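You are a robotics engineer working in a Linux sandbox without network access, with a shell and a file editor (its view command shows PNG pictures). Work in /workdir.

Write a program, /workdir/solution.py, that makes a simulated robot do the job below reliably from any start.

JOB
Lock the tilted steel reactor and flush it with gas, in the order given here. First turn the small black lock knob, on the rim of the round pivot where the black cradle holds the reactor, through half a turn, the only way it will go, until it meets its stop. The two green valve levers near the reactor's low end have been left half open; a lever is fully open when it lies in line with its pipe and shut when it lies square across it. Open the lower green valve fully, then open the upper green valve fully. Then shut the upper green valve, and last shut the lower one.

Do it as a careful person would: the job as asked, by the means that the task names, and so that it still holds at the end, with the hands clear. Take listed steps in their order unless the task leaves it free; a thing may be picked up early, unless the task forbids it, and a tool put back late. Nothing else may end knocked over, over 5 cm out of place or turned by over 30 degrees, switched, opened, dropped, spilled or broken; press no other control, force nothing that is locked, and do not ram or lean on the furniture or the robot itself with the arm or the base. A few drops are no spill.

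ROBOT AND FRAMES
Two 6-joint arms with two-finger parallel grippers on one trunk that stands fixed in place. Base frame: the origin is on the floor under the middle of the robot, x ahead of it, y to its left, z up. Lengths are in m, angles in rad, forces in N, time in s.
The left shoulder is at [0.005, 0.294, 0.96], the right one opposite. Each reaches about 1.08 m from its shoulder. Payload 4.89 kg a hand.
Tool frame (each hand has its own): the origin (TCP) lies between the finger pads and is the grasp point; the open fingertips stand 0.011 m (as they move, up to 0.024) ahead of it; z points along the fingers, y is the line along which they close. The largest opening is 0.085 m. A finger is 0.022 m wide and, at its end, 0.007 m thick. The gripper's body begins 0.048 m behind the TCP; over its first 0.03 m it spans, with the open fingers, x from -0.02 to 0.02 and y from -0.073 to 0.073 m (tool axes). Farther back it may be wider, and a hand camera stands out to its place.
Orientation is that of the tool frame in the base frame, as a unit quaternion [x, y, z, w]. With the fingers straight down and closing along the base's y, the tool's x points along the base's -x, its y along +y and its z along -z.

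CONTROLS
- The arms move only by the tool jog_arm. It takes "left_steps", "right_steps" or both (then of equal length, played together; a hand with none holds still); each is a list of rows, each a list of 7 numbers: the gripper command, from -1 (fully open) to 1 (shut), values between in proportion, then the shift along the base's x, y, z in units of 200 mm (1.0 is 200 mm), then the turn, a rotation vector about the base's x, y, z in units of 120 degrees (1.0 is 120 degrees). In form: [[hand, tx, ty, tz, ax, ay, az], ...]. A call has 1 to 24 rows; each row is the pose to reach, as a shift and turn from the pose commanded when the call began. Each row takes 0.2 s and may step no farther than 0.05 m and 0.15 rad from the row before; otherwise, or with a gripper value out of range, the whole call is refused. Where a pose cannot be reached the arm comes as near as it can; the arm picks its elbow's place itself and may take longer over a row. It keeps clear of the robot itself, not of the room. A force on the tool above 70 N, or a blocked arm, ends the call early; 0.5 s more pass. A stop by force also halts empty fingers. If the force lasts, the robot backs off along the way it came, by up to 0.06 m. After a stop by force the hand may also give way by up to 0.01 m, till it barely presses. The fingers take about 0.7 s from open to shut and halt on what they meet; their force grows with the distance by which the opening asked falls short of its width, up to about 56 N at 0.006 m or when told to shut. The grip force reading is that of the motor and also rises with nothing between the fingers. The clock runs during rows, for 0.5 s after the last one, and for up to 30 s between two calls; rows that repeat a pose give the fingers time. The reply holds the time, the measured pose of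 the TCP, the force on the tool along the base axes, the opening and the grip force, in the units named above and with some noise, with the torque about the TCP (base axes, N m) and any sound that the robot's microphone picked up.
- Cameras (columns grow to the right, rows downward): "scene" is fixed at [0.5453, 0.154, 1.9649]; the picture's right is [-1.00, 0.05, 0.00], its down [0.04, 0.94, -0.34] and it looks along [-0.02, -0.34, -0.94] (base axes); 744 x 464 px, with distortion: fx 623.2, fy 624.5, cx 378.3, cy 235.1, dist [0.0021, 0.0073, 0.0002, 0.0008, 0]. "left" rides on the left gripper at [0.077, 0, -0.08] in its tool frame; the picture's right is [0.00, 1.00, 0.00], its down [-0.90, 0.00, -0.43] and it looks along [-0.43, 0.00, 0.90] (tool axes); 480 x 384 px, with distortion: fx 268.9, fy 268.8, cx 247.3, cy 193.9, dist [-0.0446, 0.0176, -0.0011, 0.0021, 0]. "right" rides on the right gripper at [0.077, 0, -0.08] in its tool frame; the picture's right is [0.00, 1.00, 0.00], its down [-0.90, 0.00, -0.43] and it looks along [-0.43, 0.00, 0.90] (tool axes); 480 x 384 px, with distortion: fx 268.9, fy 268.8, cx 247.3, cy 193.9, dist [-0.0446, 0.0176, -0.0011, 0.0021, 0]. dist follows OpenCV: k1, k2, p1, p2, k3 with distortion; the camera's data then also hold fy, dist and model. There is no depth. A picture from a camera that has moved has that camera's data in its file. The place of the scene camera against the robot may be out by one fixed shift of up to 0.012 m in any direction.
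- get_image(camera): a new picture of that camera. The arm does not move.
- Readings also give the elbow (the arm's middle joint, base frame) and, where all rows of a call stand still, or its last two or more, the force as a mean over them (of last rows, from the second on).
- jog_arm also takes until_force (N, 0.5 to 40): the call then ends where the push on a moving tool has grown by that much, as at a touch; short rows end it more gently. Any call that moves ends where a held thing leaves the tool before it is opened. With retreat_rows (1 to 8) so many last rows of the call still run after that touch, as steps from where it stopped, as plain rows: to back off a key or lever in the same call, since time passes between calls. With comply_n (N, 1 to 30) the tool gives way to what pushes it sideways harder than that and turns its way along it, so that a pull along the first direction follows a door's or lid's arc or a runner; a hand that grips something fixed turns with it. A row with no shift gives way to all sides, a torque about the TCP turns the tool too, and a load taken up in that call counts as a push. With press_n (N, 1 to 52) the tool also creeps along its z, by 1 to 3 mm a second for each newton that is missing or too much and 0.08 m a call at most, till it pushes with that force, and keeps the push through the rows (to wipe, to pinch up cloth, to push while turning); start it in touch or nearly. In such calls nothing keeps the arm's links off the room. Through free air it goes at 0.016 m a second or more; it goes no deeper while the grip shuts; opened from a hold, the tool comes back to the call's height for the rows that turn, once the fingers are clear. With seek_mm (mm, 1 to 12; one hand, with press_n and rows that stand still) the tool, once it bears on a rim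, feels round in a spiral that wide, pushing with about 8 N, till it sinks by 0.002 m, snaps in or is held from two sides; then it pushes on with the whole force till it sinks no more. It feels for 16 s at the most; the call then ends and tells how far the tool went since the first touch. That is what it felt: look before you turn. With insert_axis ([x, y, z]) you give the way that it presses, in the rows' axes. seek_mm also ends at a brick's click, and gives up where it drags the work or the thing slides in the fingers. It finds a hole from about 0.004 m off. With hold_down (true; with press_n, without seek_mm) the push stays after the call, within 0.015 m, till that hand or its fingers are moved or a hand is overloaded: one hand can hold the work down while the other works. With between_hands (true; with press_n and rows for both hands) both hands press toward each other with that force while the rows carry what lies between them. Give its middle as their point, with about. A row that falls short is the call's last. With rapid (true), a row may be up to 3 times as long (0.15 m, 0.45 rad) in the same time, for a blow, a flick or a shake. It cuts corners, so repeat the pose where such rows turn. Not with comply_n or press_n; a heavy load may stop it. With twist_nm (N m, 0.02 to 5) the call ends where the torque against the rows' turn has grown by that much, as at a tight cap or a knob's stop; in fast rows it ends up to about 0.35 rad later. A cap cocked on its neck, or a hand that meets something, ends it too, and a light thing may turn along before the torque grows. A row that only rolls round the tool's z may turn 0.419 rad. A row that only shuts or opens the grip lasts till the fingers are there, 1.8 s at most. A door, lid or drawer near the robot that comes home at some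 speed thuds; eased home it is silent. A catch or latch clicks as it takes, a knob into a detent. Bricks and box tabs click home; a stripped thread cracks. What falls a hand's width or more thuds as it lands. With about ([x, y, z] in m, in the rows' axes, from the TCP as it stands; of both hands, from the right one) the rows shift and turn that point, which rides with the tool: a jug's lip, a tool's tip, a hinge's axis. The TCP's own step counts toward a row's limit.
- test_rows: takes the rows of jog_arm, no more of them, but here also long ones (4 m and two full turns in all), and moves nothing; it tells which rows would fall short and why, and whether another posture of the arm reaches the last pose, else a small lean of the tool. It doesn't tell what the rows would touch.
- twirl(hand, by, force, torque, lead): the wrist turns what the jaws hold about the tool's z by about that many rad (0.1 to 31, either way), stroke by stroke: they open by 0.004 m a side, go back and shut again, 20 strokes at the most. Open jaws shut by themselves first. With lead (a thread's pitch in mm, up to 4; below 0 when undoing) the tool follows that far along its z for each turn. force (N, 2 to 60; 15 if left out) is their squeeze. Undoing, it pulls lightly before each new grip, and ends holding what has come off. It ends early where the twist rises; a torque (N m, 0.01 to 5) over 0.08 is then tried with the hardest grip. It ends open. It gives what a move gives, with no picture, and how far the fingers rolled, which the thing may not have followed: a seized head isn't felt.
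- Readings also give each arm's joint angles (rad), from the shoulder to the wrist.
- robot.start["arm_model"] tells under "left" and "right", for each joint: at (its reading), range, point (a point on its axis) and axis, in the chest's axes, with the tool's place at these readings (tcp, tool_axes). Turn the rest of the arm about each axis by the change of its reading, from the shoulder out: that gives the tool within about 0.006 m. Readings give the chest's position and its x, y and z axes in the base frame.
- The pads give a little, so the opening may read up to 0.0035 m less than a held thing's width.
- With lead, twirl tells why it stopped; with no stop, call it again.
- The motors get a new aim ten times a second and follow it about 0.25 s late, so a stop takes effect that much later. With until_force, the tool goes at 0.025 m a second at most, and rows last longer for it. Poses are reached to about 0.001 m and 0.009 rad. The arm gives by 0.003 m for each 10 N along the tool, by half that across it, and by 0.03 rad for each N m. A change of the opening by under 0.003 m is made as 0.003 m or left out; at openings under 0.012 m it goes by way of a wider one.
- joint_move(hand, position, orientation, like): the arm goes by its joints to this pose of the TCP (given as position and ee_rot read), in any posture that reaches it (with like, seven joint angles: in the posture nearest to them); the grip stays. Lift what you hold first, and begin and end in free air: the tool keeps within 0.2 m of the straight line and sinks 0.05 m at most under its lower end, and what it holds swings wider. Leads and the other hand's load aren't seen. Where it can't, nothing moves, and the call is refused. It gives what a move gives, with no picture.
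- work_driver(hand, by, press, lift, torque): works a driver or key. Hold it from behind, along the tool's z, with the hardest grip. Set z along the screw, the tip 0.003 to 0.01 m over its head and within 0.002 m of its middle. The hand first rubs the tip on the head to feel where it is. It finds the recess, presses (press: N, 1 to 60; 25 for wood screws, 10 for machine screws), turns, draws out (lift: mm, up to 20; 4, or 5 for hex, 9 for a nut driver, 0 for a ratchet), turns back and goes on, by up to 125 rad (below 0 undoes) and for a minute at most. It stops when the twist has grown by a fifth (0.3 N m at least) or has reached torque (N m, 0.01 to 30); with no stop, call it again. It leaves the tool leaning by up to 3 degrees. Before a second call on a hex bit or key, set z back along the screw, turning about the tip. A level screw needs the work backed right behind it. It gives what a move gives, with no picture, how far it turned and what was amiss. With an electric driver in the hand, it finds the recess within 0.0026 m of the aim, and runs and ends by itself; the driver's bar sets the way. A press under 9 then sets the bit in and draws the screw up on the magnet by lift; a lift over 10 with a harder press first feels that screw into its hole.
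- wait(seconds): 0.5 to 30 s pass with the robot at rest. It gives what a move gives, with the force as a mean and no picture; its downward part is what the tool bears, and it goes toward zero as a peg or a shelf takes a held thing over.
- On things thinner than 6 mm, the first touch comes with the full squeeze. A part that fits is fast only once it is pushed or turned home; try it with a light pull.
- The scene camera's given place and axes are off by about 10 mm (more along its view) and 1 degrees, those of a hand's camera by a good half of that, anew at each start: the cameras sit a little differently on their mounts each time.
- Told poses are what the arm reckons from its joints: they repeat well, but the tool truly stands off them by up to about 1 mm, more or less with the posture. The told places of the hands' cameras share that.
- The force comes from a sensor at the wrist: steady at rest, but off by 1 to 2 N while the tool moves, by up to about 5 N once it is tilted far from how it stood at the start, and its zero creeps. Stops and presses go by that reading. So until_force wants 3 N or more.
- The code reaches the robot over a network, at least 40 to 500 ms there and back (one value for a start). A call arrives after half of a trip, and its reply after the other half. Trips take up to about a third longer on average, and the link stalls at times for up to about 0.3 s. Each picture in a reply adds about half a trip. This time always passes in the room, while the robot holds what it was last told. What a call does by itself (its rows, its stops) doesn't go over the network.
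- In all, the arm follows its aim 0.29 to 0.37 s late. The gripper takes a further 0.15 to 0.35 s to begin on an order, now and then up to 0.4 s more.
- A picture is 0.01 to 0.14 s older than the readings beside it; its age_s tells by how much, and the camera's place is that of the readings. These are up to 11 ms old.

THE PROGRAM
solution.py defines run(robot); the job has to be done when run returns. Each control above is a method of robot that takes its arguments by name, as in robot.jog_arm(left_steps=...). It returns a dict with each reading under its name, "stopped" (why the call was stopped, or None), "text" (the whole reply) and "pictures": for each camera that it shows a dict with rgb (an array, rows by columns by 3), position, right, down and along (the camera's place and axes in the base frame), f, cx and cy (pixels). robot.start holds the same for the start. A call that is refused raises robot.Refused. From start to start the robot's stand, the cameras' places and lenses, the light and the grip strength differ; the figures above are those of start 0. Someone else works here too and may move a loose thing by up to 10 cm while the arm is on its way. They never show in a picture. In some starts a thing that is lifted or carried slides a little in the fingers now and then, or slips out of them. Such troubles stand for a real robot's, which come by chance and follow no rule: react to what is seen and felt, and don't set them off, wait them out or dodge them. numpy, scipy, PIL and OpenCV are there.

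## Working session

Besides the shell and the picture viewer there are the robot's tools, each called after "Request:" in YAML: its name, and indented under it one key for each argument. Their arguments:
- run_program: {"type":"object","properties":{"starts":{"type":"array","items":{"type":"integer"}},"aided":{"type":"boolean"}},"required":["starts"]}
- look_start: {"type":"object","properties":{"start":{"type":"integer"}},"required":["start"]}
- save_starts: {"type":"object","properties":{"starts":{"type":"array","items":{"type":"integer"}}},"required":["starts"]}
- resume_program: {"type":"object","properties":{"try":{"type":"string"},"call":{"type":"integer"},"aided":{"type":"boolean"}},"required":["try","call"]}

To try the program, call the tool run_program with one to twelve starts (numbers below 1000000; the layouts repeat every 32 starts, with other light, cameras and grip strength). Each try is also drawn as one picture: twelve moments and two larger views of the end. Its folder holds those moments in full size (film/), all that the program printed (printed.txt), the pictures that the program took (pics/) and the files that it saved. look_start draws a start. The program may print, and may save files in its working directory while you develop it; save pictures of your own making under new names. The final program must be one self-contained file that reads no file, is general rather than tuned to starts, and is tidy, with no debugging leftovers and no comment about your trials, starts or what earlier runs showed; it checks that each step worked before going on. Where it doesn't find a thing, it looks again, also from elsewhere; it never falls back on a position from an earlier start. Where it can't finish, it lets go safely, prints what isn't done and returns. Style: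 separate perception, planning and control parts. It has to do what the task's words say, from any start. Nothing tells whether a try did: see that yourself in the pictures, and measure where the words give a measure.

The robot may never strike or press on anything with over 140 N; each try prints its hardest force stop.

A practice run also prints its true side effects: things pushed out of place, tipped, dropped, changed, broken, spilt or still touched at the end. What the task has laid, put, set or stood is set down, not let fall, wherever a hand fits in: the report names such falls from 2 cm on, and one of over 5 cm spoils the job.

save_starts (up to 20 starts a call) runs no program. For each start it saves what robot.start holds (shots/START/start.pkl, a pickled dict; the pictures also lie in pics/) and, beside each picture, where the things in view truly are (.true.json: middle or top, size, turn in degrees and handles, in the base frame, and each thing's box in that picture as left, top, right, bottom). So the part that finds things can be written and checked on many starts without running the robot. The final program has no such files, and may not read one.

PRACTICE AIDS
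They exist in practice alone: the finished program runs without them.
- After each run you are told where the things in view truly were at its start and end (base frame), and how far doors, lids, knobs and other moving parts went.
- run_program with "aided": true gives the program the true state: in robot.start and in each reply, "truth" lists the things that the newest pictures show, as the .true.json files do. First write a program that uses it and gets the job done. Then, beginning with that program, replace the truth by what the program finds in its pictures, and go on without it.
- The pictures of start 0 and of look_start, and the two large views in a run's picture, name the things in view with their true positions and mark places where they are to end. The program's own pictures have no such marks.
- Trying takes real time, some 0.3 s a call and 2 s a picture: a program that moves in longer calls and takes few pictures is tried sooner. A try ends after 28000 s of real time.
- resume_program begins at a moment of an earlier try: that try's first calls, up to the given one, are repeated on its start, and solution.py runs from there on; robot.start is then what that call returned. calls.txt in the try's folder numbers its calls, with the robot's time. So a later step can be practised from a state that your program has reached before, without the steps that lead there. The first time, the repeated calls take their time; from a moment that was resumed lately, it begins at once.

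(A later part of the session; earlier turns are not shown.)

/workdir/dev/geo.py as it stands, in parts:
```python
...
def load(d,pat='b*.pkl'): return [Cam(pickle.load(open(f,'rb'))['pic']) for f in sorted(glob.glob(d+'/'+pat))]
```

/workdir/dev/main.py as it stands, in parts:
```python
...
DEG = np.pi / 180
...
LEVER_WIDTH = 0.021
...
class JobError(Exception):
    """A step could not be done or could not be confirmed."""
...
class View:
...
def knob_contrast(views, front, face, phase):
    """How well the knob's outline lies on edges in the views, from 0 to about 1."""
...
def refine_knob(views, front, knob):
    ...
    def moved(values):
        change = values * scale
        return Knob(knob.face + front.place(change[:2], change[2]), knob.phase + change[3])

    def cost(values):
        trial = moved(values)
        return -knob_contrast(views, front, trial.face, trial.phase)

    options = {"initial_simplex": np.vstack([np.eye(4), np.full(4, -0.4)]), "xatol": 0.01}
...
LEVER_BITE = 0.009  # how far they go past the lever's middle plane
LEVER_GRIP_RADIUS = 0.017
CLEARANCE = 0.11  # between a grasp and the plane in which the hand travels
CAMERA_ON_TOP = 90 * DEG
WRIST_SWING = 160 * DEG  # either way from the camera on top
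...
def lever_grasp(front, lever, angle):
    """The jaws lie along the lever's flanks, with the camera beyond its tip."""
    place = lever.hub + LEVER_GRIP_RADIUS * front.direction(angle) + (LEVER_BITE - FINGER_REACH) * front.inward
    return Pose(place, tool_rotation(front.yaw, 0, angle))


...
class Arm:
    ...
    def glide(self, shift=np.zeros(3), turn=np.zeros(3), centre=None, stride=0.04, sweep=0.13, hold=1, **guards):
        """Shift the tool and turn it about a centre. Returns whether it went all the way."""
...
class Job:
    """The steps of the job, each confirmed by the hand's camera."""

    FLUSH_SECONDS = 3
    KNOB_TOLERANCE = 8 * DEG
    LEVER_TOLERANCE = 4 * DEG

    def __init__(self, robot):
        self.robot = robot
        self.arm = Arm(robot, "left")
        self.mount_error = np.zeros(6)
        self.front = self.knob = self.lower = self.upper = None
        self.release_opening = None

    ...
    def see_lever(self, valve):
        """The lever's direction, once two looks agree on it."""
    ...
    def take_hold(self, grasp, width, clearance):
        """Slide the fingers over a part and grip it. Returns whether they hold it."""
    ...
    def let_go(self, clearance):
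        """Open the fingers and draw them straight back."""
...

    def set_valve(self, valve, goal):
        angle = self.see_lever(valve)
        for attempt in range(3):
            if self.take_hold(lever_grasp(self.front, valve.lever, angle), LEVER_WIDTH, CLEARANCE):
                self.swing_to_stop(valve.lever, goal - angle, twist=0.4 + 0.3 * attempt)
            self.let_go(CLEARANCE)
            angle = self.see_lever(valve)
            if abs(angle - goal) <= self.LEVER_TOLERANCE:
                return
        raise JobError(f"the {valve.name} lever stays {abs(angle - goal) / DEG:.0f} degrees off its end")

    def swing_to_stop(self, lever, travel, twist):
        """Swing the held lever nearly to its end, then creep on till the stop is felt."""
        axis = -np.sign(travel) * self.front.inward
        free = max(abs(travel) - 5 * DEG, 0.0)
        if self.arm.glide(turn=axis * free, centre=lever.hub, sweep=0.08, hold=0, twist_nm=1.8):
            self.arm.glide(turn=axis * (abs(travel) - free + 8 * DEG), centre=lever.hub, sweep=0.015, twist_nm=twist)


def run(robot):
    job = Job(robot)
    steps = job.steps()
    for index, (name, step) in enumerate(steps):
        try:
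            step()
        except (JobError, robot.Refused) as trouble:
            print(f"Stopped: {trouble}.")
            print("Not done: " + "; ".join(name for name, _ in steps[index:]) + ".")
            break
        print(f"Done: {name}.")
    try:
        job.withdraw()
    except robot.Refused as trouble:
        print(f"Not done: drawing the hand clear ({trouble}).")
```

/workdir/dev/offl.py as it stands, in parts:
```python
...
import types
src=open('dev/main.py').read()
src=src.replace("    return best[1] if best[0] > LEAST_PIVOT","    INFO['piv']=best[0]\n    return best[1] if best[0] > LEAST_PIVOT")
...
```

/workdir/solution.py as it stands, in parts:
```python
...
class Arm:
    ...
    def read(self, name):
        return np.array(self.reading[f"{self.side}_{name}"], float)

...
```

Request:
run_program:
  starts: [50420,777777]
  aided: true

```text
start 50420: the program ran to its end; ended at 381 s after 176 calls; force stops 0; side effects: none; picture: runs/016_start50420/film.png
truly, at the start (base frame, m): tilt lock knob middle [0.641, -0.086, 1.234], turned to 180.0 degrees (shut 0.0, open 180.0); lower green vent valve middle [0.709, 0.064, 1.117], turned to 45.0 degrees (shut 0.0, open 90.0); upper green gas valve middle [0.694, 0.006, 1.205], turned to 45.0 degrees (shut 0.0, open 90.0); white sensor tube middle [0.662, -0.049, 1.298]; transmitter cable middle [0.69, -0.089, 1.288]; cream water tube middle [0.629, 0.288, 1.261]; black sensor cable middle [0.668, -0.069, 1.165]; blue gas tube middle [0.681, 0.261, 1.418]; white water tube middle [0.68, 0.27, 1.269]; thin white tube middle [0.705, 0.195, 1.219]; white thermocouple wire middle [0.597, -0.139, 1.011]; short white tube middle [0.659, 0.428, 1.444]; black mains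 lead middle [0.74, 0.194, 1.225]; flow meter cable middle [0.684, -0.139, 1.055]; grey data cable middle [0.722, 0.187, 1.15]; white pump hose middle [0.612, 0.532, 1.311]
truly, at the end (base frame, m): tilt lock knob middle [0.641, -0.086, 1.234], turned to -0.0 degrees (shut 0.0, open 180.0); lower green vent valve middle [0.712, 0.073, 1.116], turned to -0.0 degrees (shut 0.0, open 90.0); upper green gas valve middle [0.693, 0.002, 1.198], turned to -0.0 degrees (shut 0.0, open 90.0); grey data cable middle [0.723, 0.187, 1.15]; thin white tube middle [0.706, 0.195, 1.219]; black sensor cable middle [0.677, -0.062, 1.164]; cream water tube middle [0.629, 0.288, 1.261]; black mains lead middle [0.74, 0.194, 1.225]; white water tube middle [0.68, 0.27, 1.269]; blue vent tube middle [0.678, 0.176, 0.918]; white sensor tube middle [0.668, -0.05, 1.298]; white thermocouple wire middle [0.597, -0.139, 1.011]; level pump cover middle [0.676, 0.372, 1.101], turned to 0.0 degrees (shut 0.0, open 100.0); white signal wire middle [0.713, 0.076, 0.897]; flow meter cable middle [0.683, -0.138, 1.052]; transmitter cable middle [0.69, -0.09, 1.288]
truly, parts that move: tilt lock knob turns from 0 (shut) to 180 (open) degrees: 180 at the start, -0 to 180 on the way, -0 at the end; lower green vent valve turns from 0 (shut) to 90 (open) degrees: 45 at the start, -0 to 90 on the way, -0 at the end; upper green gas valve turns from 0 (shut) to 90 (open) degrees: 45 at the start, -0 to 90 on the way, -0 at the end; carbon dioxide float slides from 0 (shut) to 75 (open) mm: -0 at the start, -0 to -0 on the way, -0 at the end; red mains switch turns from 0 (shut) to 90 (open) degrees: 0 at the start, 0 to 0 on the way, 0 at the end; sampler ring pin slides from 0 (shut) to 14 (open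) mm: -0 at the start, -0 to -0 on the way, -0 at the end; steel reactor turns from -4 (shut) to 8 (open) degrees: -2.9 at the start, -2.9 to -2.9 on the way, -2.9 at the end; level pump cover turns from 0 (shut) to 100 (open) degrees: 0 at the start, 0 to 0 on the way, 0 at the end
yaw-16.0 ti[  0.5  -0.1 -25.7] lo[  1.1   1.2 -25.9] up[  1.3   1.  -26.7]  k55.4(55.9) k2.3(1.9) k0.4(-0.0) k-0.2(-0.0) k0.1(-0.0) l46(45.0) l91(90.0) u43(45.0) u89(90.0) u89(90.0) u-1(-0.0) l91(90.0) l0(-0.0)

start 777777: the program ran to its end; ended at 330 s after 162 calls; force stops 0; side effects: none; picture: runs/016_start777777/film.png
truly, at the start (base frame, m): tilt lock knob middle [0.641, -0.086, 1.234], turned to 180.0 degrees (shut 0.0, open 180.0); lower green vent valve middle [0.709, 0.064, 1.117], turned to 45.0 degrees (shut 0.0, open 90.0); upper green gas valve middle [0.694, 0.006, 1.205], turned to 45.0 degrees (shut 0.0, open 90.0); cream water tube middle [0.629, 0.288, 1.261]; blue gas tube middle [0.681, 0.261, 1.418]; white sensor tube middle [0.662, -0.049, 1.298]; white water tube middle [0.68, 0.27, 1.269]; transmitter cable middle [0.69, -0.089, 1.288]; thin white tube middle [0.705, 0.195, 1.219]; black sensor cable middle [0.668, -0.069, 1.165]; black mains lead middle [0.74, 0.194, 1.225]; red mains switch middle [0.697, 0.369, 1.246], turned to 0.0 degrees (shut 0.0, open 90.0); grey data cable middle [0.722, 0.188, 1.15]
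truly, at the end (base frame, m): tilt lock knob middle [0.641, -0.086, 1.234], turned to -0.0 degrees (shut 0.0, open 180.0); lower green vent valve middle [0.712, 0.073, 1.116], turned to -0.0 degrees (shut 0.0, open 90.0); upper green gas valve middle [0.693, 0.002, 1.198], turned to -0.0 degrees (shut 0.0, open 90.0); grey data cable middle [0.723, 0.187, 1.15]; thin white tube middle [0.705, 0.195, 1.219]; black sensor cable middle [0.677, -0.062, 1.164]; cream water tube middle [0.629, 0.288, 1.261]; black mains lead middle [0.74, 0.194, 1.225]; white water tube middle [0.68, 0.27, 1.269]; blue vent tube middle [0.678, 0.176, 0.918]; white sensor tube middle [0.668, -0.05, 1.298]; white thermocouple wire middle [0.597, -0.139, 1.011]; white signal wire middle [0.713, 0.076, 0.897]; level pump cover middle [0.676, 0.373, 1.101], turned to 0.0 degrees (shut 0.0, open 100.0); level pump rotor middle [0.685, 0.372, 1.1], turned to 0.0 degrees (shut 0.0, open 360.0); flow meter cable middle [0.683, -0.138, 1.052]
truly, parts that move: tilt lock knob turns from 0 (shut) to 180 (open) degrees: 180 at the start, -0 to 180 on the way, -0 at the end; lower green vent valve turns from 0 (shut) to 90 (open) degrees: 45 at the start, -0 to 90 on the way, -0 at the end; upper green gas valve turns from 0 (shut) to 90 (open) degrees: 45 at the start, -0 to 90 on the way, -0 at the end; red mains switch turns from 0 (shut) to 90 (open) degrees: 0 at the start, 0 to 0 on the way, 0 at the end; carbon dioxide float slides from 0 (shut) to 75 (open) mm: -0 at the start, -0 to -0 on the way, -0 at the end; sampler ring pin slides from 0 (shut) to 14 (open) mm: -0 at the start, -0 to -0 on the way, -0 at the end; steel reactor turns from -4 (shut) to 8 (open) degrees: -2.9 at the start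, -2.9 to -2.9 on the way, -2.9 at the end; level pump switch turns from -12 (shut) to 12 (open) degrees: -12 at the start, -12 to -12 on the way, -12 at the end
yaw-16.0 ti[  0.6   0.8 -27. ] lo[  0.9   1.4 -26.6] up[  1.3   1.6 -27.4]  k55.5(56.0) k2.5(2.1) k0.2(-0.0) k0.6(-0.0) l47(45.0) l92(90.0) u44(45.0) u89(90.0) u89(90.0) u0(-0.0) l92(90.0) l0(-0.0)
```

```bash
cd /workdir && cp dev/main_v1.py solution.py && cat > dev/tq.py <<'E'
import re,sys,numpy as np
n=np.array([.966,-.259,0])
for f in sys.argv[1:]:
    L=open(f+'/log.txt').read().split('\n'); print(f)
    T=[np.array(eval(re.search(r'T(\[.*?\])',l).group(1)))@n for l in L]; q=[float(re.search(r'q6=(\S+)',l).group(1))*57.3 for l in L]
    for i,l in enumerate(L):
        if "twist_nm': 1.8" in l:
            b=T[i-2]
            print(f"  grip {T[i-1]-b:+.2f} swing {T[i]-b:+.2f} ({q[i]-q[i-1]:+.1f}) creep {T[i+1]-b:+.2f} ({q[i+1]-q[i]:+.1f}) {re.findall(r'row \d+',L[i+1])} {'SWING STOP' if 'stopped' in l else ''}")
E
python3 dev/tq.py runs/016_* runs/014_start{5,6,8,13}
```

```text
runs/016_start50420
  grip +0.01 swing -0.35 (-38.1) creep -0.31 (-13.1) [] 
  grip +0.08 swing +0.39 (+41.1) creep -0.04 (+7.5) ['row 10'] 
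  grip +0.03 swing -0.38 (-83.1) creep -0.50 (-12.9) [] 
  grip -0.04 swing +0.43 (+85.3) creep +0.70 (+12.5) [] 
runs/016_start777777
  grip -0.02 swing -0.42 (-36.9) creep -0.38 (-12.9) [] 
  grip +0.02 swing +0.42 (+40.2) creep +0.62 (+12.9) [] 
  grip +0.06 swing -0.36 (-83.4) creep -0.38 (-12.9) [] 
  grip -0.03 swing +0.55 (+85.7) creep +0.13 (+12.0) ['row 17'] 
runs/014_start5
  grip -0.01 swing -0.32 (-38.6) creep -0.36 (-12.7) [] 
  grip -0.03 swing +0.32 (+40.1) creep -0.20 (+7.2) ['row 11'] 
  grip +0.02 swing -0.25 (-84.3) creep +0.15 (-9.4) ['row 14'] 
  grip -0.02 swing +0.38 (+85.0) creep +0.46 (+12.6) [] 
runs/014_start6
  grip +0.01 swing -0.33 (-38.4) creep -0.49 (-12.6) [] 
  grip +0.03 swing +0.44 (+41.7) creep +0.52 (+12.8) [] 
  grip +0.01 swing -0.36 (-84.1) creep -0.54 (-12.8) [] 
  grip -0.05 swing +0.45 (+85.5) creep +0.63 (+12.5) [] 
runs/014_start8
  grip -0.01 swing -0.49 (-38.2) creep -0.56 (-13.0) [] 
  grip -0.01 swing +0.25 (+41.5) creep -0.18 (+4.8) ['row 8'] 
  grip +0.00 swing -0.31 (-83.5) creep -0.53 (-12.6) [] 
  grip -0.02 swing +0.36 (+84.6) creep +0.63 (+12.9) [] 
runs/014_start13
  grip +0.01 swing -0.32 (-38.4) creep +0.04 (-8.3) ['row 12'] 
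  grip -0.04 swing +0.29 (+40.9) creep -0.22 (+6.4) ['row 10'] 
  grip +0.02 swing -0.27 (-84.0) creep +0.21 (-8.6) ['row 13'] 
  grip -0.01 swing +0.25 (+84.8) creep -0.06 (+7.4) ['row 12'] 
```

```bash
cd /workdir && cat > dev/topk.py <<'E'
import sys,glob,json,pickle,numpy as np
from PIL import Image
for run in sys.argv[1:]:
    P=[]
    for f in sorted(glob.glob(run+'/pics/*_left.png'))[1:]:
        d=json.load(open(f[:-4]+'.json')); d['rgb']=np.array(Image.open(f).convert('RGB')); P.append(dict(pic=d,truth={}))
    pickle.dump(P,open(run+'/pics.pkl','wb'))
E
python3 dev/topk.py runs/015_start{50420,777777} && python3 dev/offl.py runs/015_start{50420,777777} | cut -c1-200; awk '{printf "%s:%s%s ", $1,$2,substr($4,1,1)}' runs/015_start777777/calls.txt | cut -c 780-1100
```

```text
015_start50420 k3 mis0.31 yaw-16.0  a76.4 L51.6 p-168  a58.3 L47.0 p95   ph35.7 piv0.33 knob0.61 tube[190, 125] knob-piv [-39.7 -16.8 -21.4]
   knob :-15.5(r2.03) :2.4(r2.21) :1.3(r2.20) :0.5(r2.01) :0.2(r2.12) :0.5(r2.12)
   lo :46(0.23) :46(0.39) :91(0.26) :90(0.35) :92(0.26) :90(0.38) :0(0.28) :1(0.17)
   up :43(0.35) :43(0.32) :90(0.31) :89(0.32) :90(0.28) :89(0.32) :7(0.28) :7(0.33) :0(0.27) :0(0.32)
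015_start777777 k3 mis0.26 yaw-16.1  a76.3 L51.5 p-168  a58.2 L46.9 p94   ph35.4 piv0.33 knob0.60 tube[176, 145] knob-piv [-40.6 -16.9 -21.8]
   knob :-15.5(r2.04) :1.4(r2.01) :1.1(r2.07)
   lo :47(0.29) :47(0.53) :90(0.38) :90(0.29) :90(0.41) :90(0.26) :0(0.21) :2(0.21)
   up :43(0.27) :44(0.33) :90(0.24) :88(0.23) :90(0.24) :88(0.23) :-1(0.39) :0(0.35)
167.9j 86:171.4j 87:173.5j 88:176.2j 89:180.5j 90:182.8j 91:185.1j 92:187.9j 93:188.1g 94:190.3j 95:190.5g 96:192.7j 97:192.9g 98:195.0j 99:195.2g 100:198.2j 101:199.7j 102:201.2j 103:204.7j 104:206.6j 105:209.4j 106:215.7j 107:218.0j 108:220.3j 109:222.0j 110:222.2g 111:224.4j 112:224.6g 113:228.4w 114:230.5j 115:230.7
```

```bash
cd /workdir && python3 - <<'E'
s=open('dev/main.py').read()
def rep(a,b):
    global s
    assert s.count(a)==1,(a,s.count(a))
    s=s.replace(a,b)
a=s.index("    def set_valve(self"); b=s.index("def run(robot):")
s=s[:a]+'''    def set_valve(self, valve, goal):
        """Turn the lever until it is seen at that end of its travel."""
        angle = self.see_lever(valve)
        for _ in range(3):
            if self.take_hold(lever_grasp(self.front, valve.lever, angle), LEVER_WIDTH, CLEARANCE):
                self.swing_to_stop(valve.lever, angle, goal)
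            self.let_go(CLEARANCE)
            angle = self.see_lever(valve)
            if abs(angle - goal) < 2.7 * DEG:
                return
        if abs(angle - goal) > self.LEVER_TOLERANCE:
            raise JobError(f"the {valve.name} lever stays {abs(angle - goal) / DEG:.0f} degrees off its end")

    def swing_to_stop(self, lever, angle, goal):
        """Swing the held lever nearly to its end, then ease it onto its stop, where the grip gives a little."""
        sense = np.sign(goal - lever.angle)
        axis, travel = -sense * self.front.inward, max(sense * (goal - angle), 0.0)
        free = max(travel - 5 * DEG, 0.0)
        if self.arm.glide(turn=axis * free, centre=lever.hub, sweep=0.08, hold=0, twist_nm=1.8):
            self.arm.glide(turn=axis * (travel - free + LEVER_OVERTRAVEL), centre=lever.hub, sweep=0.02, twist_nm=1.0)


'''+s[b:]
rep('''LEVER_GRIP_RADIUS = 0.017
''','''LEVER_GRIP_RADIUS = 0.017
LEVER_OVERTRAVEL = 8 * DEG  # of the hand, past the lever's end
''')
rep("LEVER_TOLERANCE = 4 * DEG","LEVER_TOLERANCE = 5 * DEG")
rep('''        trial = moved(values)
        return -knob_contrast(views, front, trial.face, trial.phase)
''','''        guess = moved(values)
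        return -knob_contrast(views, front, guess.face, guess.phase)
''')
open('dev/main.py','w').write(s)
E
cp dev/main.py solution.py; awk 'length>120' solution.py | wc -l; python3 -c "import solution"
```

```text
0
```

Request:
run_program:
  starts: [3200,2465,16355,28804,64006,106663,224041,480010,640364,960013,138274,31984]
  aided: false

```text
start 3200: the program ran to its end; ended at 346 s after 162 calls; force stops 0; side effects: none; picture: runs/017_start3200/film.png
truly, at the start (base frame, m): tilt lock knob middle [0.641, -0.136, 1.234], turned to 180.0 degrees (shut 0.0, open 180.0); lower green vent valve middle [0.709, 0.014, 1.117], turned to 45.0 degrees (shut 0.0, open 90.0); upper green gas valve middle [0.694, -0.044, 1.205], turned to 45.0 degrees (shut 0.0, open 90.0); cream water tube middle [0.629, 0.238, 1.261]; blue gas tube middle [0.681, 0.211, 1.418]; white water tube middle [0.68, 0.22, 1.269]; white sensor tube middle [0.662, -0.099, 1.298]; thin white tube middle [0.705, 0.145, 1.219]; transmitter cable middle [0.69, -0.139, 1.288]; black mains lead middle [0.74, 0.144, 1.225]; grey data cable middle [0.722, 0.138, 1.15]; red mains switch middle [0.697, 0.319, 1.246], turned to 0.0 degrees (shut 0.0, open 90.0); black sensor cable middle [0.668, -0.119, 1.165]; short white tube middle [0.659, 0.378, 1.444]; level pump switch middle [0.716, 0.32, 1.172], turned to -12.0 degrees (shut -12.0, open 12.0); level pump cover middle [0.676, 0.323, 1.101], turned to 0.0 degrees (shut 0.0, open 100.0)
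truly, at the end (base frame, m): tilt lock knob middle [0.641, -0.136, 1.234], turned to -0.0 degrees (shut 0.0, open 180.0); lower green vent valve middle [0.712, 0.023, 1.116], turned to -0.0 degrees (shut 0.0, open 90.0); upper green gas valve middle [0.693, -0.048, 1.198], turned to -0.0 degrees (shut 0.0, open 90.0); grey data cable middle [0.723, 0.137, 1.15]; thin white tube middle [0.706, 0.145, 1.219]; black sensor cable middle [0.677, -0.112, 1.164]; cream water tube middle [0.629, 0.238, 1.261]; black mains lead middle [0.74, 0.144, 1.225]; white water tube middle [0.68, 0.22, 1.269]; blue vent tube middle [0.678, 0.126, 0.918]; white sensor tube middle [0.667, -0.1, 1.298]; white thermocouple wire middle [0.597, -0.189, 1.011]; level pump cover middle [0.676, 0.323, 1.101], turned to 0.0 degrees (shut 0.0, open 100.0); white signal wire middle [0.713, 0.027, 0.897]; level pump rotor middle [0.685, 0.322, 1.1], turned to 0.0 degrees (shut 0.0, open 360.0); transmitter cable middle [0.69, -0.139, 1.288]
truly, parts that move: tilt lock knob turns from 0 (shut) to 180 (open) degrees: 180 at the start, -0 to 180 on the way, -0 at the end; lower green vent valve turns from 0 (shut) to 90 (open) degrees: 45 at the start, -0 to 90 on the way, -0 at the end; upper green gas valve turns from 0 (shut) to 90 (open) degrees: 45 at the start, -0 to 90 on the way, -0 at the end; red mains switch turns from 0 (shut) to 90 (open) degrees: 0 at the start, 0 to 0 on the way, 0 at the end; level pump switch turns from -12 (shut) to 12 (open) degrees: -12 at the start, -12 to -12 on the way, -12 at the end; level pump cover turns from 0 (shut) to 100 (open) degrees: 0 at the start, 0 to 0 on the way, 0 at the end; carbon dioxide float slides from 0 (shut) to 75 (open) mm: -0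 at the start, -0 to -0 on the way, -0 at the end; carbon dioxide regulator knob turns from 0 (shut) to 270 (open) degrees: 0 at the start, 0 to 0 on the way, 0 at the end
Done: find the valves and the lock knob.
Done: lock the reactor.
Done: open the lower green valve.
Done: open the upper green valve.
Done: let the gas flow.
Done: shut the upper green valve.
Done: shut the lower green valve.

start 2465: the program ran to its end; ended at 347 s after 176 calls; force stops 0; side effects: none; picture: runs/017_start2465/film.png
truly, at the start (base frame, m): tilt lock knob middle [0.591, -0.086, 1.234], turned to 180.0 degrees (shut 0.0, open 180.0); lower green vent valve middle [0.659, 0.064, 1.117], turned to 45.0 degrees (shut 0.0, open 90.0); upper green gas valve middle [0.644, 0.006, 1.205], turned to 45.0 degrees (shut 0.0, open 90.0); cream water tube middle [0.579, 0.288, 1.261]; white sensor tube middle [0.612, -0.049, 1.298]; blue gas tube middle [0.631, 0.261, 1.418]; transmitter cable middle [0.64, -0.089, 1.288]; white water tube middle [0.63, 0.27, 1.269]; thin white tube middle [0.655, 0.195, 1.219]; black sensor cable middle [0.618, -0.069, 1.165]; black mains lead middle [0.69, 0.194, 1.225]; grey data cable middle [0.672, 0.187, 1.15]; red mains switch middle [0.647, 0.369, 1.246], turned to 0.0 degrees (shut 0.0, open 90.0); white thermocouple wire middle [0.547, -0.139, 1.011]; level pump switch middle [0.666, 0.37, 1.172], turned to -12.0 degrees (shut -12.0, open 12.0); steel reactor middle [0.761, -0.196, 1.256], turned to -2.9 degrees (shut -4.0, open 8.0)
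truly, at the end (base frame, m): tilt lock knob middle [0.591, -0.086, 1.234], turned to -0.0 degrees (shut 0.0, open 180.0); lower green vent valve middle [0.662, 0.072, 1.116], turned to -0.0 degrees (shut 0.0, open 90.0); upper green gas valve middle [0.643, 0.002, 1.198], turned to -0.0 degrees (shut 0.0, open 90.0); grey data cable middle [0.673, 0.187, 1.15]; thin white tube middle [0.656, 0.195, 1.219]; black sensor cable middle [0.627, -0.062, 1.164]; cream water tube middle [0.579, 0.288, 1.261]; black mains lead middle [0.69, 0.194, 1.225]; white water tube middle [0.63, 0.27, 1.269]; blue vent tube middle [0.628, 0.176, 0.918]; white sensor tube middle [0.618, -0.05, 1.298]; white thermocouple wire middle [0.547, -0.139, 1.011]; white signal wire middle [0.663, 0.076, 0.897]; level pump cover middle [0.626, 0.372, 1.101], turned to 0.0 degrees (shut 0.0, open 100.0); level pump rotor middle [0.635, 0.372, 1.1], turned to 0.0 degrees (shut 0.0, open 360.0); flow meter cable middle [0.634, -0.137, 1.052]
truly, parts that move: tilt lock knob turns from 0 (shut) to 180 (open) degrees: 180 at the start, 0 to 180 on the way, -0 at the end; lower green vent valve turns from 0 (shut) to 90 (open) degrees: 45 at the start, -0 to 90 on the way, -0 at the end; upper green gas valve turns from 0 (shut) to 90 (open) degrees: 45 at the start, -0 to 90 on the way, -0 at the end; red mains switch turns from 0 (shut) to 90 (open) degrees: 0 at the start, 0 to 0 on the way, 0 at the end; level pump switch turns from -12 (shut) to 12 (open) degrees: -12 at the start, -12 to -12 on the way, -12 at the end; steel reactor turns from -4 (shut) to 8 (open) degrees: -2.9 at the start, -2.9 to -2.9 on the way, -2.9 at the end; level pump cover turns from 0 (shut) to 100 (open) degrees: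 0 at the start, 0 to 0 on the way, 0 at the end; level pump rotor turns from 0 (shut) to 360 (open) degrees: 0 at the start, 0 to 0 on the way, 0 at the end
Done: find the valves and the lock knob.
Done: lock the reactor.
Done: open the lower green valve.
Done: open the upper green valve.
Done: let the gas flow.
Done: shut the upper green valve.
Done: shut the lower green valve.

start 16355: the program ran to its end; ended at 300 s after 162 calls; force stops 0; side effects: none; picture: runs/017_start16355/film.png
truly, at the start (base frame, m): tilt lock knob middle [0.641, -0.136, 1.234], turned to 180.0 degrees (shut 0.0, open 180.0); lower green vent valve middle [0.709, 0.014, 1.117], turned to 45.0 degrees (shut 0.0, open 90.0); upper green gas valve middle [0.694, -0.044, 1.205], turned to 45.0 degrees (shut 0.0, open 90.0); cream water tube middle [0.629, 0.238, 1.261]; blue gas tube middle [0.681, 0.211, 1.418]; white water tube middle [0.68, 0.22, 1.269]; thin white tube middle [0.705, 0.145, 1.219]; carbon dioxide flow knob middle [0.663, 0.292, 1.511], turned to 0.0 degrees (shut 0.0, open 270.0); carbon dioxide float middle [0.699, 0.292, 1.415], slid to -0.0 (shut 0.0, open 0.075); white sensor tube middle [0.662, -0.099, 1.298]; short white tube middle [0.659, 0.378, 1.444]; red mains switch middle [0.697, 0.319, 1.246], turned to 0.0 degrees (shut 0.0, open 90.0); black mains lead middle [0.74, 0.144, 1.225]; carbon dioxide regulator knob middle [0.696, 0.35, 1.412], turned to 0.0 degrees (shut 0.0, open 270.0); grey data cable middle [0.722, 0.138, 1.15]; white pump hose middle [0.612, 0.482, 1.311]
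truly, at the end (base frame, m): tilt lock knob middle [0.641, -0.136, 1.234], turned to -0.0 degrees (shut 0.0, open 180.0); lower green vent valve middle [0.712, 0.023, 1.116], turned to -0.0 degrees (shut 0.0, open 90.0); upper green gas valve middle [0.693, -0.048, 1.198], turned to -0.0 degrees (shut 0.0, open 90.0); grey data cable middle [0.722, 0.137, 1.15]; thin white tube middle [0.705, 0.145, 1.219]; black sensor cable middle [0.674, -0.111, 1.165]; cream water tube middle [0.629, 0.238, 1.261]; black mains lead middle [0.74, 0.144, 1.225]; white water tube middle [0.68, 0.22, 1.269]; blue vent tube middle [0.678, 0.126, 0.918]; white sensor tube middle [0.663, -0.099, 1.299]; white thermocouple wire middle [0.597, -0.189, 1.011]; level pump cover middle [0.676, 0.323, 1.101], turned to 0.0 degrees (shut 0.0, open 100.0); white signal wire middle [0.713, 0.027, 0.897]; level pump rotor middle [0.685, 0.322, 1.1], turned to 0.0 degrees (shut 0.0, open 360.0); flow meter cable middle [0.683, -0.188, 1.052]
truly, parts that move: tilt lock knob turns from 0 (shut) to 180 (open) degrees: 180 at the start, -0 to 180 on the way, -0 at the end; lower green vent valve turns from 0 (shut) to 90 (open) degrees: 45 at the start, -0 to 90 on the way, -0 at the end; upper green gas valve turns from 0 (shut) to 90 (open) degrees: 45 at the start, -0 to 90 on the way, -0 at the end; carbon dioxide flow knob turns from 0 (shut) to 270 (open) degrees: 0 at the start, 0 to 0 on the way, 0 at the end; carbon dioxide float slides from 0 (shut) to 75 (open) mm: -0 at the start, -0 to -0 on the way, -0 at the end; red mains switch turns from 0 (shut) to 90 (open) degrees: 0 at the start, 0 to 0 on the way, 0 at the end; carbon dioxide regulator knob turns from 0 (shut) to 270 (open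) degrees: 0 at the start, 0 to 0 on the way, 0 at the end; level pump cover turns from 0 (shut) to 100 (open) degrees: 0 at the start, 0 to 0 on the way, 0 at the end
Done: find the valves and the lock knob.
Done: lock the reactor.
Done: open the lower green valve.
Done: open the upper green valve.
Done: let the gas flow.
Done: shut the upper green valve.
Done: shut the lower green valve.

start 28804: the program ran to its end; ended at 360 s after 190 calls; force stops 0; side effects: none; picture: runs/017_start28804/film.png
truly, at the start (base frame, m): tilt lock knob middle [0.591, -0.086, 1.234], turned to 180.0 degrees (shut 0.0, open 180.0); lower green vent valve middle [0.659, 0.064, 1.117], turned to 45.0 degrees (shut 0.0, open 90.0); upper green gas valve middle [0.644, 0.006, 1.205], turned to 45.0 degrees (shut 0.0, open 90.0); white sensor tube middle [0.612, -0.049, 1.298]; cream water tube middle [0.579, 0.288, 1.261]; transmitter cable middle [0.64, -0.089, 1.288]; blue gas tube middle [0.631, 0.261, 1.418]; white water tube middle [0.63, 0.27, 1.269]; black sensor cable middle [0.618, -0.069, 1.165]; thin white tube middle [0.655, 0.195, 1.219]; black mains lead middle [0.69, 0.194, 1.225]; grey data cable middle [0.672, 0.187, 1.15]; white thermocouple wire middle [0.547, -0.139, 1.011]; flow meter cable middle [0.634, -0.139, 1.055]; steel reactor middle [0.761, -0.196, 1.256], turned to -2.9 degrees (shut -4.0, open 8.0); trace heater lead middle [0.617, -0.295, 1.046]
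truly, at the end (base frame, m): tilt lock knob middle [0.591, -0.086, 1.234], turned to -0.0 degrees (shut 0.0, open 180.0); lower green vent valve middle [0.662, 0.073, 1.116], turned to -0.0 degrees (shut 0.0, open 90.0); upper green gas valve middle [0.643, 0.002, 1.198], turned to -0.0 degrees (shut 0.0, open 90.0); grey data cable middle [0.673, 0.187, 1.15]; thin white tube middle [0.655, 0.195, 1.219]; black sensor cable middle [0.624, -0.061, 1.164]; cream water tube middle [0.579, 0.288, 1.261]; black mains lead middle [0.69, 0.194, 1.225]; white water tube middle [0.63, 0.27, 1.269]; blue vent tube middle [0.628, 0.176, 0.918]; white sensor tube middle [0.613, -0.05, 1.298]; white thermocouple wire middle [0.547, -0.14, 1.011]; white signal wire middle [0.663, 0.076, 0.897]; transmitter cable middle [0.64, -0.089, 1.288]; flow meter cable middle [0.633, -0.138, 1.052]; black manifold cable middle [0.667, 0.094, 0.861]
truly, parts that move: tilt lock knob turns from 0 (shut) to 180 (open) degrees: 180 at the start, -0 to 180 on the way, -0 at the end; lower green vent valve turns from 0 (shut) to 90 (open) degrees: 45 at the start, -0 to 90 on the way, -0 at the end; upper green gas valve turns from 0 (shut) to 90 (open) degrees: 45 at the start, -0 to 90 on the way, -0 at the end; steel reactor turns from -4 (shut) to 8 (open) degrees: -2.9 at the start, -2.9 to -2.9 on the way, -2.9 at the end; black sample valve wheel turns from 0 (shut) to 180 (open) degrees: 0 at the start, 0 to 0 on the way, 0 at the end; red mains switch turns from 0 (shut) to 90 (open) degrees: 0 at the start, 0 to 0 on the way, 0 at the end; level pump switch turns from -12 (shut) to 12 (open) degrees: -12 at the start, -12 to -12 on the way, -12 at the end; level pump cover turns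 from 0 (shut) to 100 (open) degrees: 0 at the start, 0 to 0 on the way, 0 at the end
Done: find the valves and the lock knob.
Done: lock the reactor.
Done: open the lower green valve.
Done: open the upper green valve.
Done: let the gas flow.
Done: shut the upper green valve.
Done: shut the lower green valve.

start 64006: the program ran to its end; ended at 369 s after 176 calls; force stops 0; side effects: none; picture: runs/017_start64006/film.png
truly, at the start (base frame, m): tilt lock knob middle [0.641, -0.136, 1.234], turned to 180.0 degrees (shut 0.0, open 180.0); lower green vent valve middle [0.709, 0.014, 1.117], turned to 45.0 degrees (shut 0.0, open 90.0); upper green gas valve middle [0.694, -0.044, 1.205], turned to 45.0 degrees (shut 0.0, open 90.0); cream water tube middle [0.629, 0.238, 1.261]; blue gas tube middle [0.681, 0.211, 1.418]; white water tube middle [0.68, 0.22, 1.269]; white sensor tube middle [0.662, -0.099, 1.298]; thin white tube middle [0.705, 0.145, 1.219]; transmitter cable middle [0.69, -0.139, 1.288]; black mains lead middle [0.74, 0.144, 1.225]; black sensor cable middle [0.668, -0.119, 1.165]; grey data cable middle [0.722, 0.137, 1.15]; white thermocouple wire middle [0.597, -0.189, 1.011]; white pump hose middle [0.612, 0.482, 1.311]
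truly, at the end (base frame, m): tilt lock knob middle [0.641, -0.136, 1.234], turned to -0.0 degrees (shut 0.0, open 180.0); lower green vent valve middle [0.712, 0.022, 1.116], turned to -0.0 degrees (shut 0.0, open 90.0); upper green gas valve middle [0.693, -0.048, 1.198], turned to -0.0 degrees (shut 0.0, open 90.0); grey data cable middle [0.723, 0.137, 1.15]; thin white tube middle [0.705, 0.145, 1.219]; black sensor cable middle [0.674, -0.111, 1.165]; cream water tube middle [0.629, 0.238, 1.261]; black mains lead middle [0.74, 0.144, 1.225]; white water tube middle [0.68, 0.22, 1.269]; blue vent tube middle [0.678, 0.126, 0.918]; white sensor tube middle [0.663, -0.099, 1.299]; white thermocouple wire middle [0.597, -0.19, 1.011]; white signal wire middle [0.713, 0.026, 0.897]; flow meter cable middle [0.683, -0.188, 1.052]; transmitter cable middle [0.69, -0.139, 1.288]; black manifold cable middle [0.717, 0.044, 0.861]
truly, parts that move: tilt lock knob turns from 0 (shut) to 180 (open) degrees: 180 at the start, -0 to 180 on the way, -0 at the end; lower green vent valve turns from 0 (shut) to 90 (open) degrees: 45 at the start, -0 to 90 on the way, -0 at the end; upper green gas valve turns from 0 (shut) to 90 (open) degrees: 45 at the start, -0 to 90 on the way, -0 at the end; red mains switch turns from 0 (shut) to 90 (open) degrees: 0 at the start, 0 to 0 on the way, 0 at the end; carbon dioxide float slides from 0 (shut) to 75 (open) mm: -0 at the start, -0 to -0 on the way, -0 at the end; carbon dioxide regulator knob turns from 0 (shut) to 270 (open) degrees: 0 at the start, 0 to 0 on the way, 0 at the end; level pump cover turns from 0 (shut) to 100 (open) degrees: 0 at the start, 0 to 0 on the way, 0 at the end; level pump rotor turns from 0 (shut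) to 360 (open) degrees: 0 at the start, 0 to 0 on the way, 0 at the end
Done: find the valves and the lock knob.
Done: lock the reactor.
Done: open the lower green valve.
Done: open the upper green valve.
Done: let the gas flow.
Done: shut the upper green valve.
Done: shut the lower green valve.

start 106663: the program ran to its end; ended at 305 s after 162 calls; force stops 0; side effects: none; picture: runs/017_start106663/film.png
truly, at the start (base frame, m): tilt lock knob middle [0.591, -0.086, 1.234], turned to 180.0 degrees (shut 0.0, open 180.0); lower green vent valve middle [0.659, 0.064, 1.117], turned to 45.0 degrees (shut 0.0, open 90.0); upper green gas valve middle [0.644, 0.006, 1.205], turned to 45.0 degrees (shut 0.0, open 90.0); white sensor tube middle [0.612, -0.049, 1.298]; cream water tube middle [0.579, 0.288, 1.261]; blue gas tube middle [0.631, 0.261, 1.418]; transmitter cable middle [0.64, -0.089, 1.288]; white water tube middle [0.63, 0.27, 1.269]; black sensor cable middle [0.618, -0.069, 1.165]; thin white tube middle [0.655, 0.195, 1.219]; black mains lead middle [0.69, 0.194, 1.225]; red mains switch middle [0.647, 0.369, 1.246], turned to 0.0 degrees (shut 0.0, open 90.0); white thermocouple wire middle [0.547, -0.139, 1.011]; grey data cable middle [0.672, 0.187, 1.15]; flow meter cable middle [0.634, -0.139, 1.055]; white pump hose middle [0.562, 0.532, 1.311]
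truly, at the end (base frame, m): tilt lock knob middle [0.591, -0.086, 1.234], turned to -0.0 degrees (shut 0.0, open 180.0); lower green vent valve middle [0.662, 0.073, 1.116], turned to -0.0 degrees (shut 0.0, open 90.0); upper green gas valve middle [0.643, 0.002, 1.198], turned to -0.0 degrees (shut 0.0, open 90.0); grey data cable middle [0.672, 0.187, 1.15]; thin white tube middle [0.655, 0.195, 1.219]; black sensor cable middle [0.624, -0.061, 1.164]; cream water tube middle [0.579, 0.288, 1.261]; black mains lead middle [0.69, 0.194, 1.225]; white water tube middle [0.63, 0.27, 1.269]; blue vent tube middle [0.628, 0.176, 0.918]; white sensor tube middle [0.613, -0.05, 1.298]; white thermocouple wire middle [0.547, -0.139, 1.011]; level pump cover middle [0.626, 0.372, 1.101], turned to 0.0 degrees (shut 0.0, open 100.0); white signal wire middle [0.663, 0.076, 0.897]; level pump rotor middle [0.635, 0.372, 1.1], turned to 0.0 degrees (shut 0.0, open 360.0); transmitter cable middle [0.64, -0.09, 1.288]
truly, parts that move: tilt lock knob turns from 0 (shut) to 180 (open) degrees: 180 at the start, -0 to 180 on the way, -0 at the end; lower green vent valve turns from 0 (shut) to 90 (open) degrees: 45 at the start, -0 to 90 on the way, -0 at the end; upper green gas valve turns from 0 (shut) to 90 (open) degrees: 45 at the start, -0 to 90 on the way, -0 at the end; red mains switch turns from 0 (shut) to 90 (open) degrees: 0 at the start, 0 to 0 on the way, 0 at the end; level pump switch turns from -12 (shut) to 12 (open) degrees: -12 at the start, -12 to -12 on the way, -12 at the end; black sample valve wheel turns from 0 (shut) to 180 (open) degrees: 0 at the start, 0 to 0 on the way, 0 at the end; level pump cover turns from 0 (shut) to 100 (open) degrees: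 0 at the start, 0 to 0 on the way, 0 at the end; level pump rotor turns from 0 (shut) to 360 (open) degrees: 0 at the start, 0 to 0 on the way, 0 at the end
Done: find the valves and the lock knob.
Done: lock the reactor.
Done: open the lower green valve.
Done: open the upper green valve.
Done: let the gas flow.
Done: shut the upper green valve.
Done: shut the lower green valve.

start 224041: the program ran to its end; ended at 360 s after 176 calls; force stops 0; side effects: none; picture: runs/017_start224041/film.png
truly, at the start (base frame, m): tilt lock knob middle [0.641, -0.136, 1.234], turned to 180.0 degrees (shut 0.0, open 180.0); lower green vent valve middle [0.709, 0.014, 1.117], turned to 45.0 degrees (shut 0.0, open 90.0); upper green gas valve middle [0.694, -0.044, 1.205], turned to 45.0 degrees (shut 0.0, open 90.0); cream water tube middle [0.629, 0.238, 1.261]; blue gas tube middle [0.681, 0.211, 1.418]; white water tube middle [0.68, 0.22, 1.269]; thin white tube middle [0.705, 0.145, 1.219]; white sensor tube middle [0.662, -0.099, 1.298]; black mains lead middle [0.74, 0.144, 1.225]; grey data cable middle [0.722, 0.137, 1.15]; transmitter cable middle [0.69, -0.139, 1.288]; black sensor cable middle [0.668, -0.119, 1.165]; level pump switch middle [0.716, 0.32, 1.172], turned to -12.0 degrees (shut -12.0, open 12.0); white pump hose middle [0.612, 0.482, 1.311]; level pump cover middle [0.676, 0.322, 1.101], turned to 0.0 degrees (shut 0.0, open 100.0)
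truly, at the end (base frame, m): tilt lock knob middle [0.641, -0.136, 1.234], turned to -0.0 degrees (shut 0.0, open 180.0); lower green vent valve middle [0.712, 0.023, 1.116], turned to -0.0 degrees (shut 0.0, open 90.0); upper green gas valve middle [0.693, -0.048, 1.198], turned to -0.0 degrees (shut 0.0, open 90.0); grey data cable middle [0.723, 0.137, 1.15]; thin white tube middle [0.705, 0.145, 1.219]; black sensor cable middle [0.674, -0.111, 1.165]; cream water tube middle [0.629, 0.238, 1.261]; black mains lead middle [0.74, 0.144, 1.225]; white water tube middle [0.68, 0.22, 1.269]; blue vent tube middle [0.678, 0.126, 0.918]; white sensor tube middle [0.663, -0.099, 1.299]; white thermocouple wire middle [0.597, -0.19, 1.011]; white signal wire middle [0.713, 0.026, 0.897]; level pump cover middle [0.676, 0.322, 1.101], turned to 0.0 degrees (shut 0.0, open 100.0); flow meter cable middle [0.682, -0.188, 1.052]; transmitter cable middle [0.69, -0.139, 1.288]
truly, parts that move: tilt lock knob turns from 0 (shut) to 180 (open) degrees: 180 at the start, -0 to 180 on the way, -0 at the end; lower green vent valve turns from 0 (shut) to 90 (open) degrees: 45 at the start, -0 to 90 on the way, -0 at the end; upper green gas valve turns from 0 (shut) to 90 (open) degrees: 45 at the start, -0 to 90 on the way, -0 at the end; level pump switch turns from -12 (shut) to 12 (open) degrees: -12 at the start, -12 to -12 on the way, -12 at the end; level pump cover turns from 0 (shut) to 100 (open) degrees: 0 at the start, 0 to 0 on the way, 0 at the end; red mains switch turns from 0 (shut) to 90 (open) degrees: 0 at the start, 0 to 0 on the way, 0 at the end; carbon dioxide float slides from 0 (shut) to 75 (open) mm: -0 at the start, -0 to -0 on the way, -0 at the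 end; carbon dioxide regulator knob turns from 0 (shut) to 270 (open) degrees: 0 at the start, 0 to 0 on the way, 0 at the end
Done: find the valves and the lock knob.
Done: lock the reactor.
Done: open the lower green valve.
Done: open the upper green valve.
Done: let the gas flow.
Done: shut the upper green valve.
Done: shut the lower green valve.

start 480010: the program ran to its end; ended at 308 s after 162 calls; force stops 0; side effects: none; picture: runs/017_start480010/film.png
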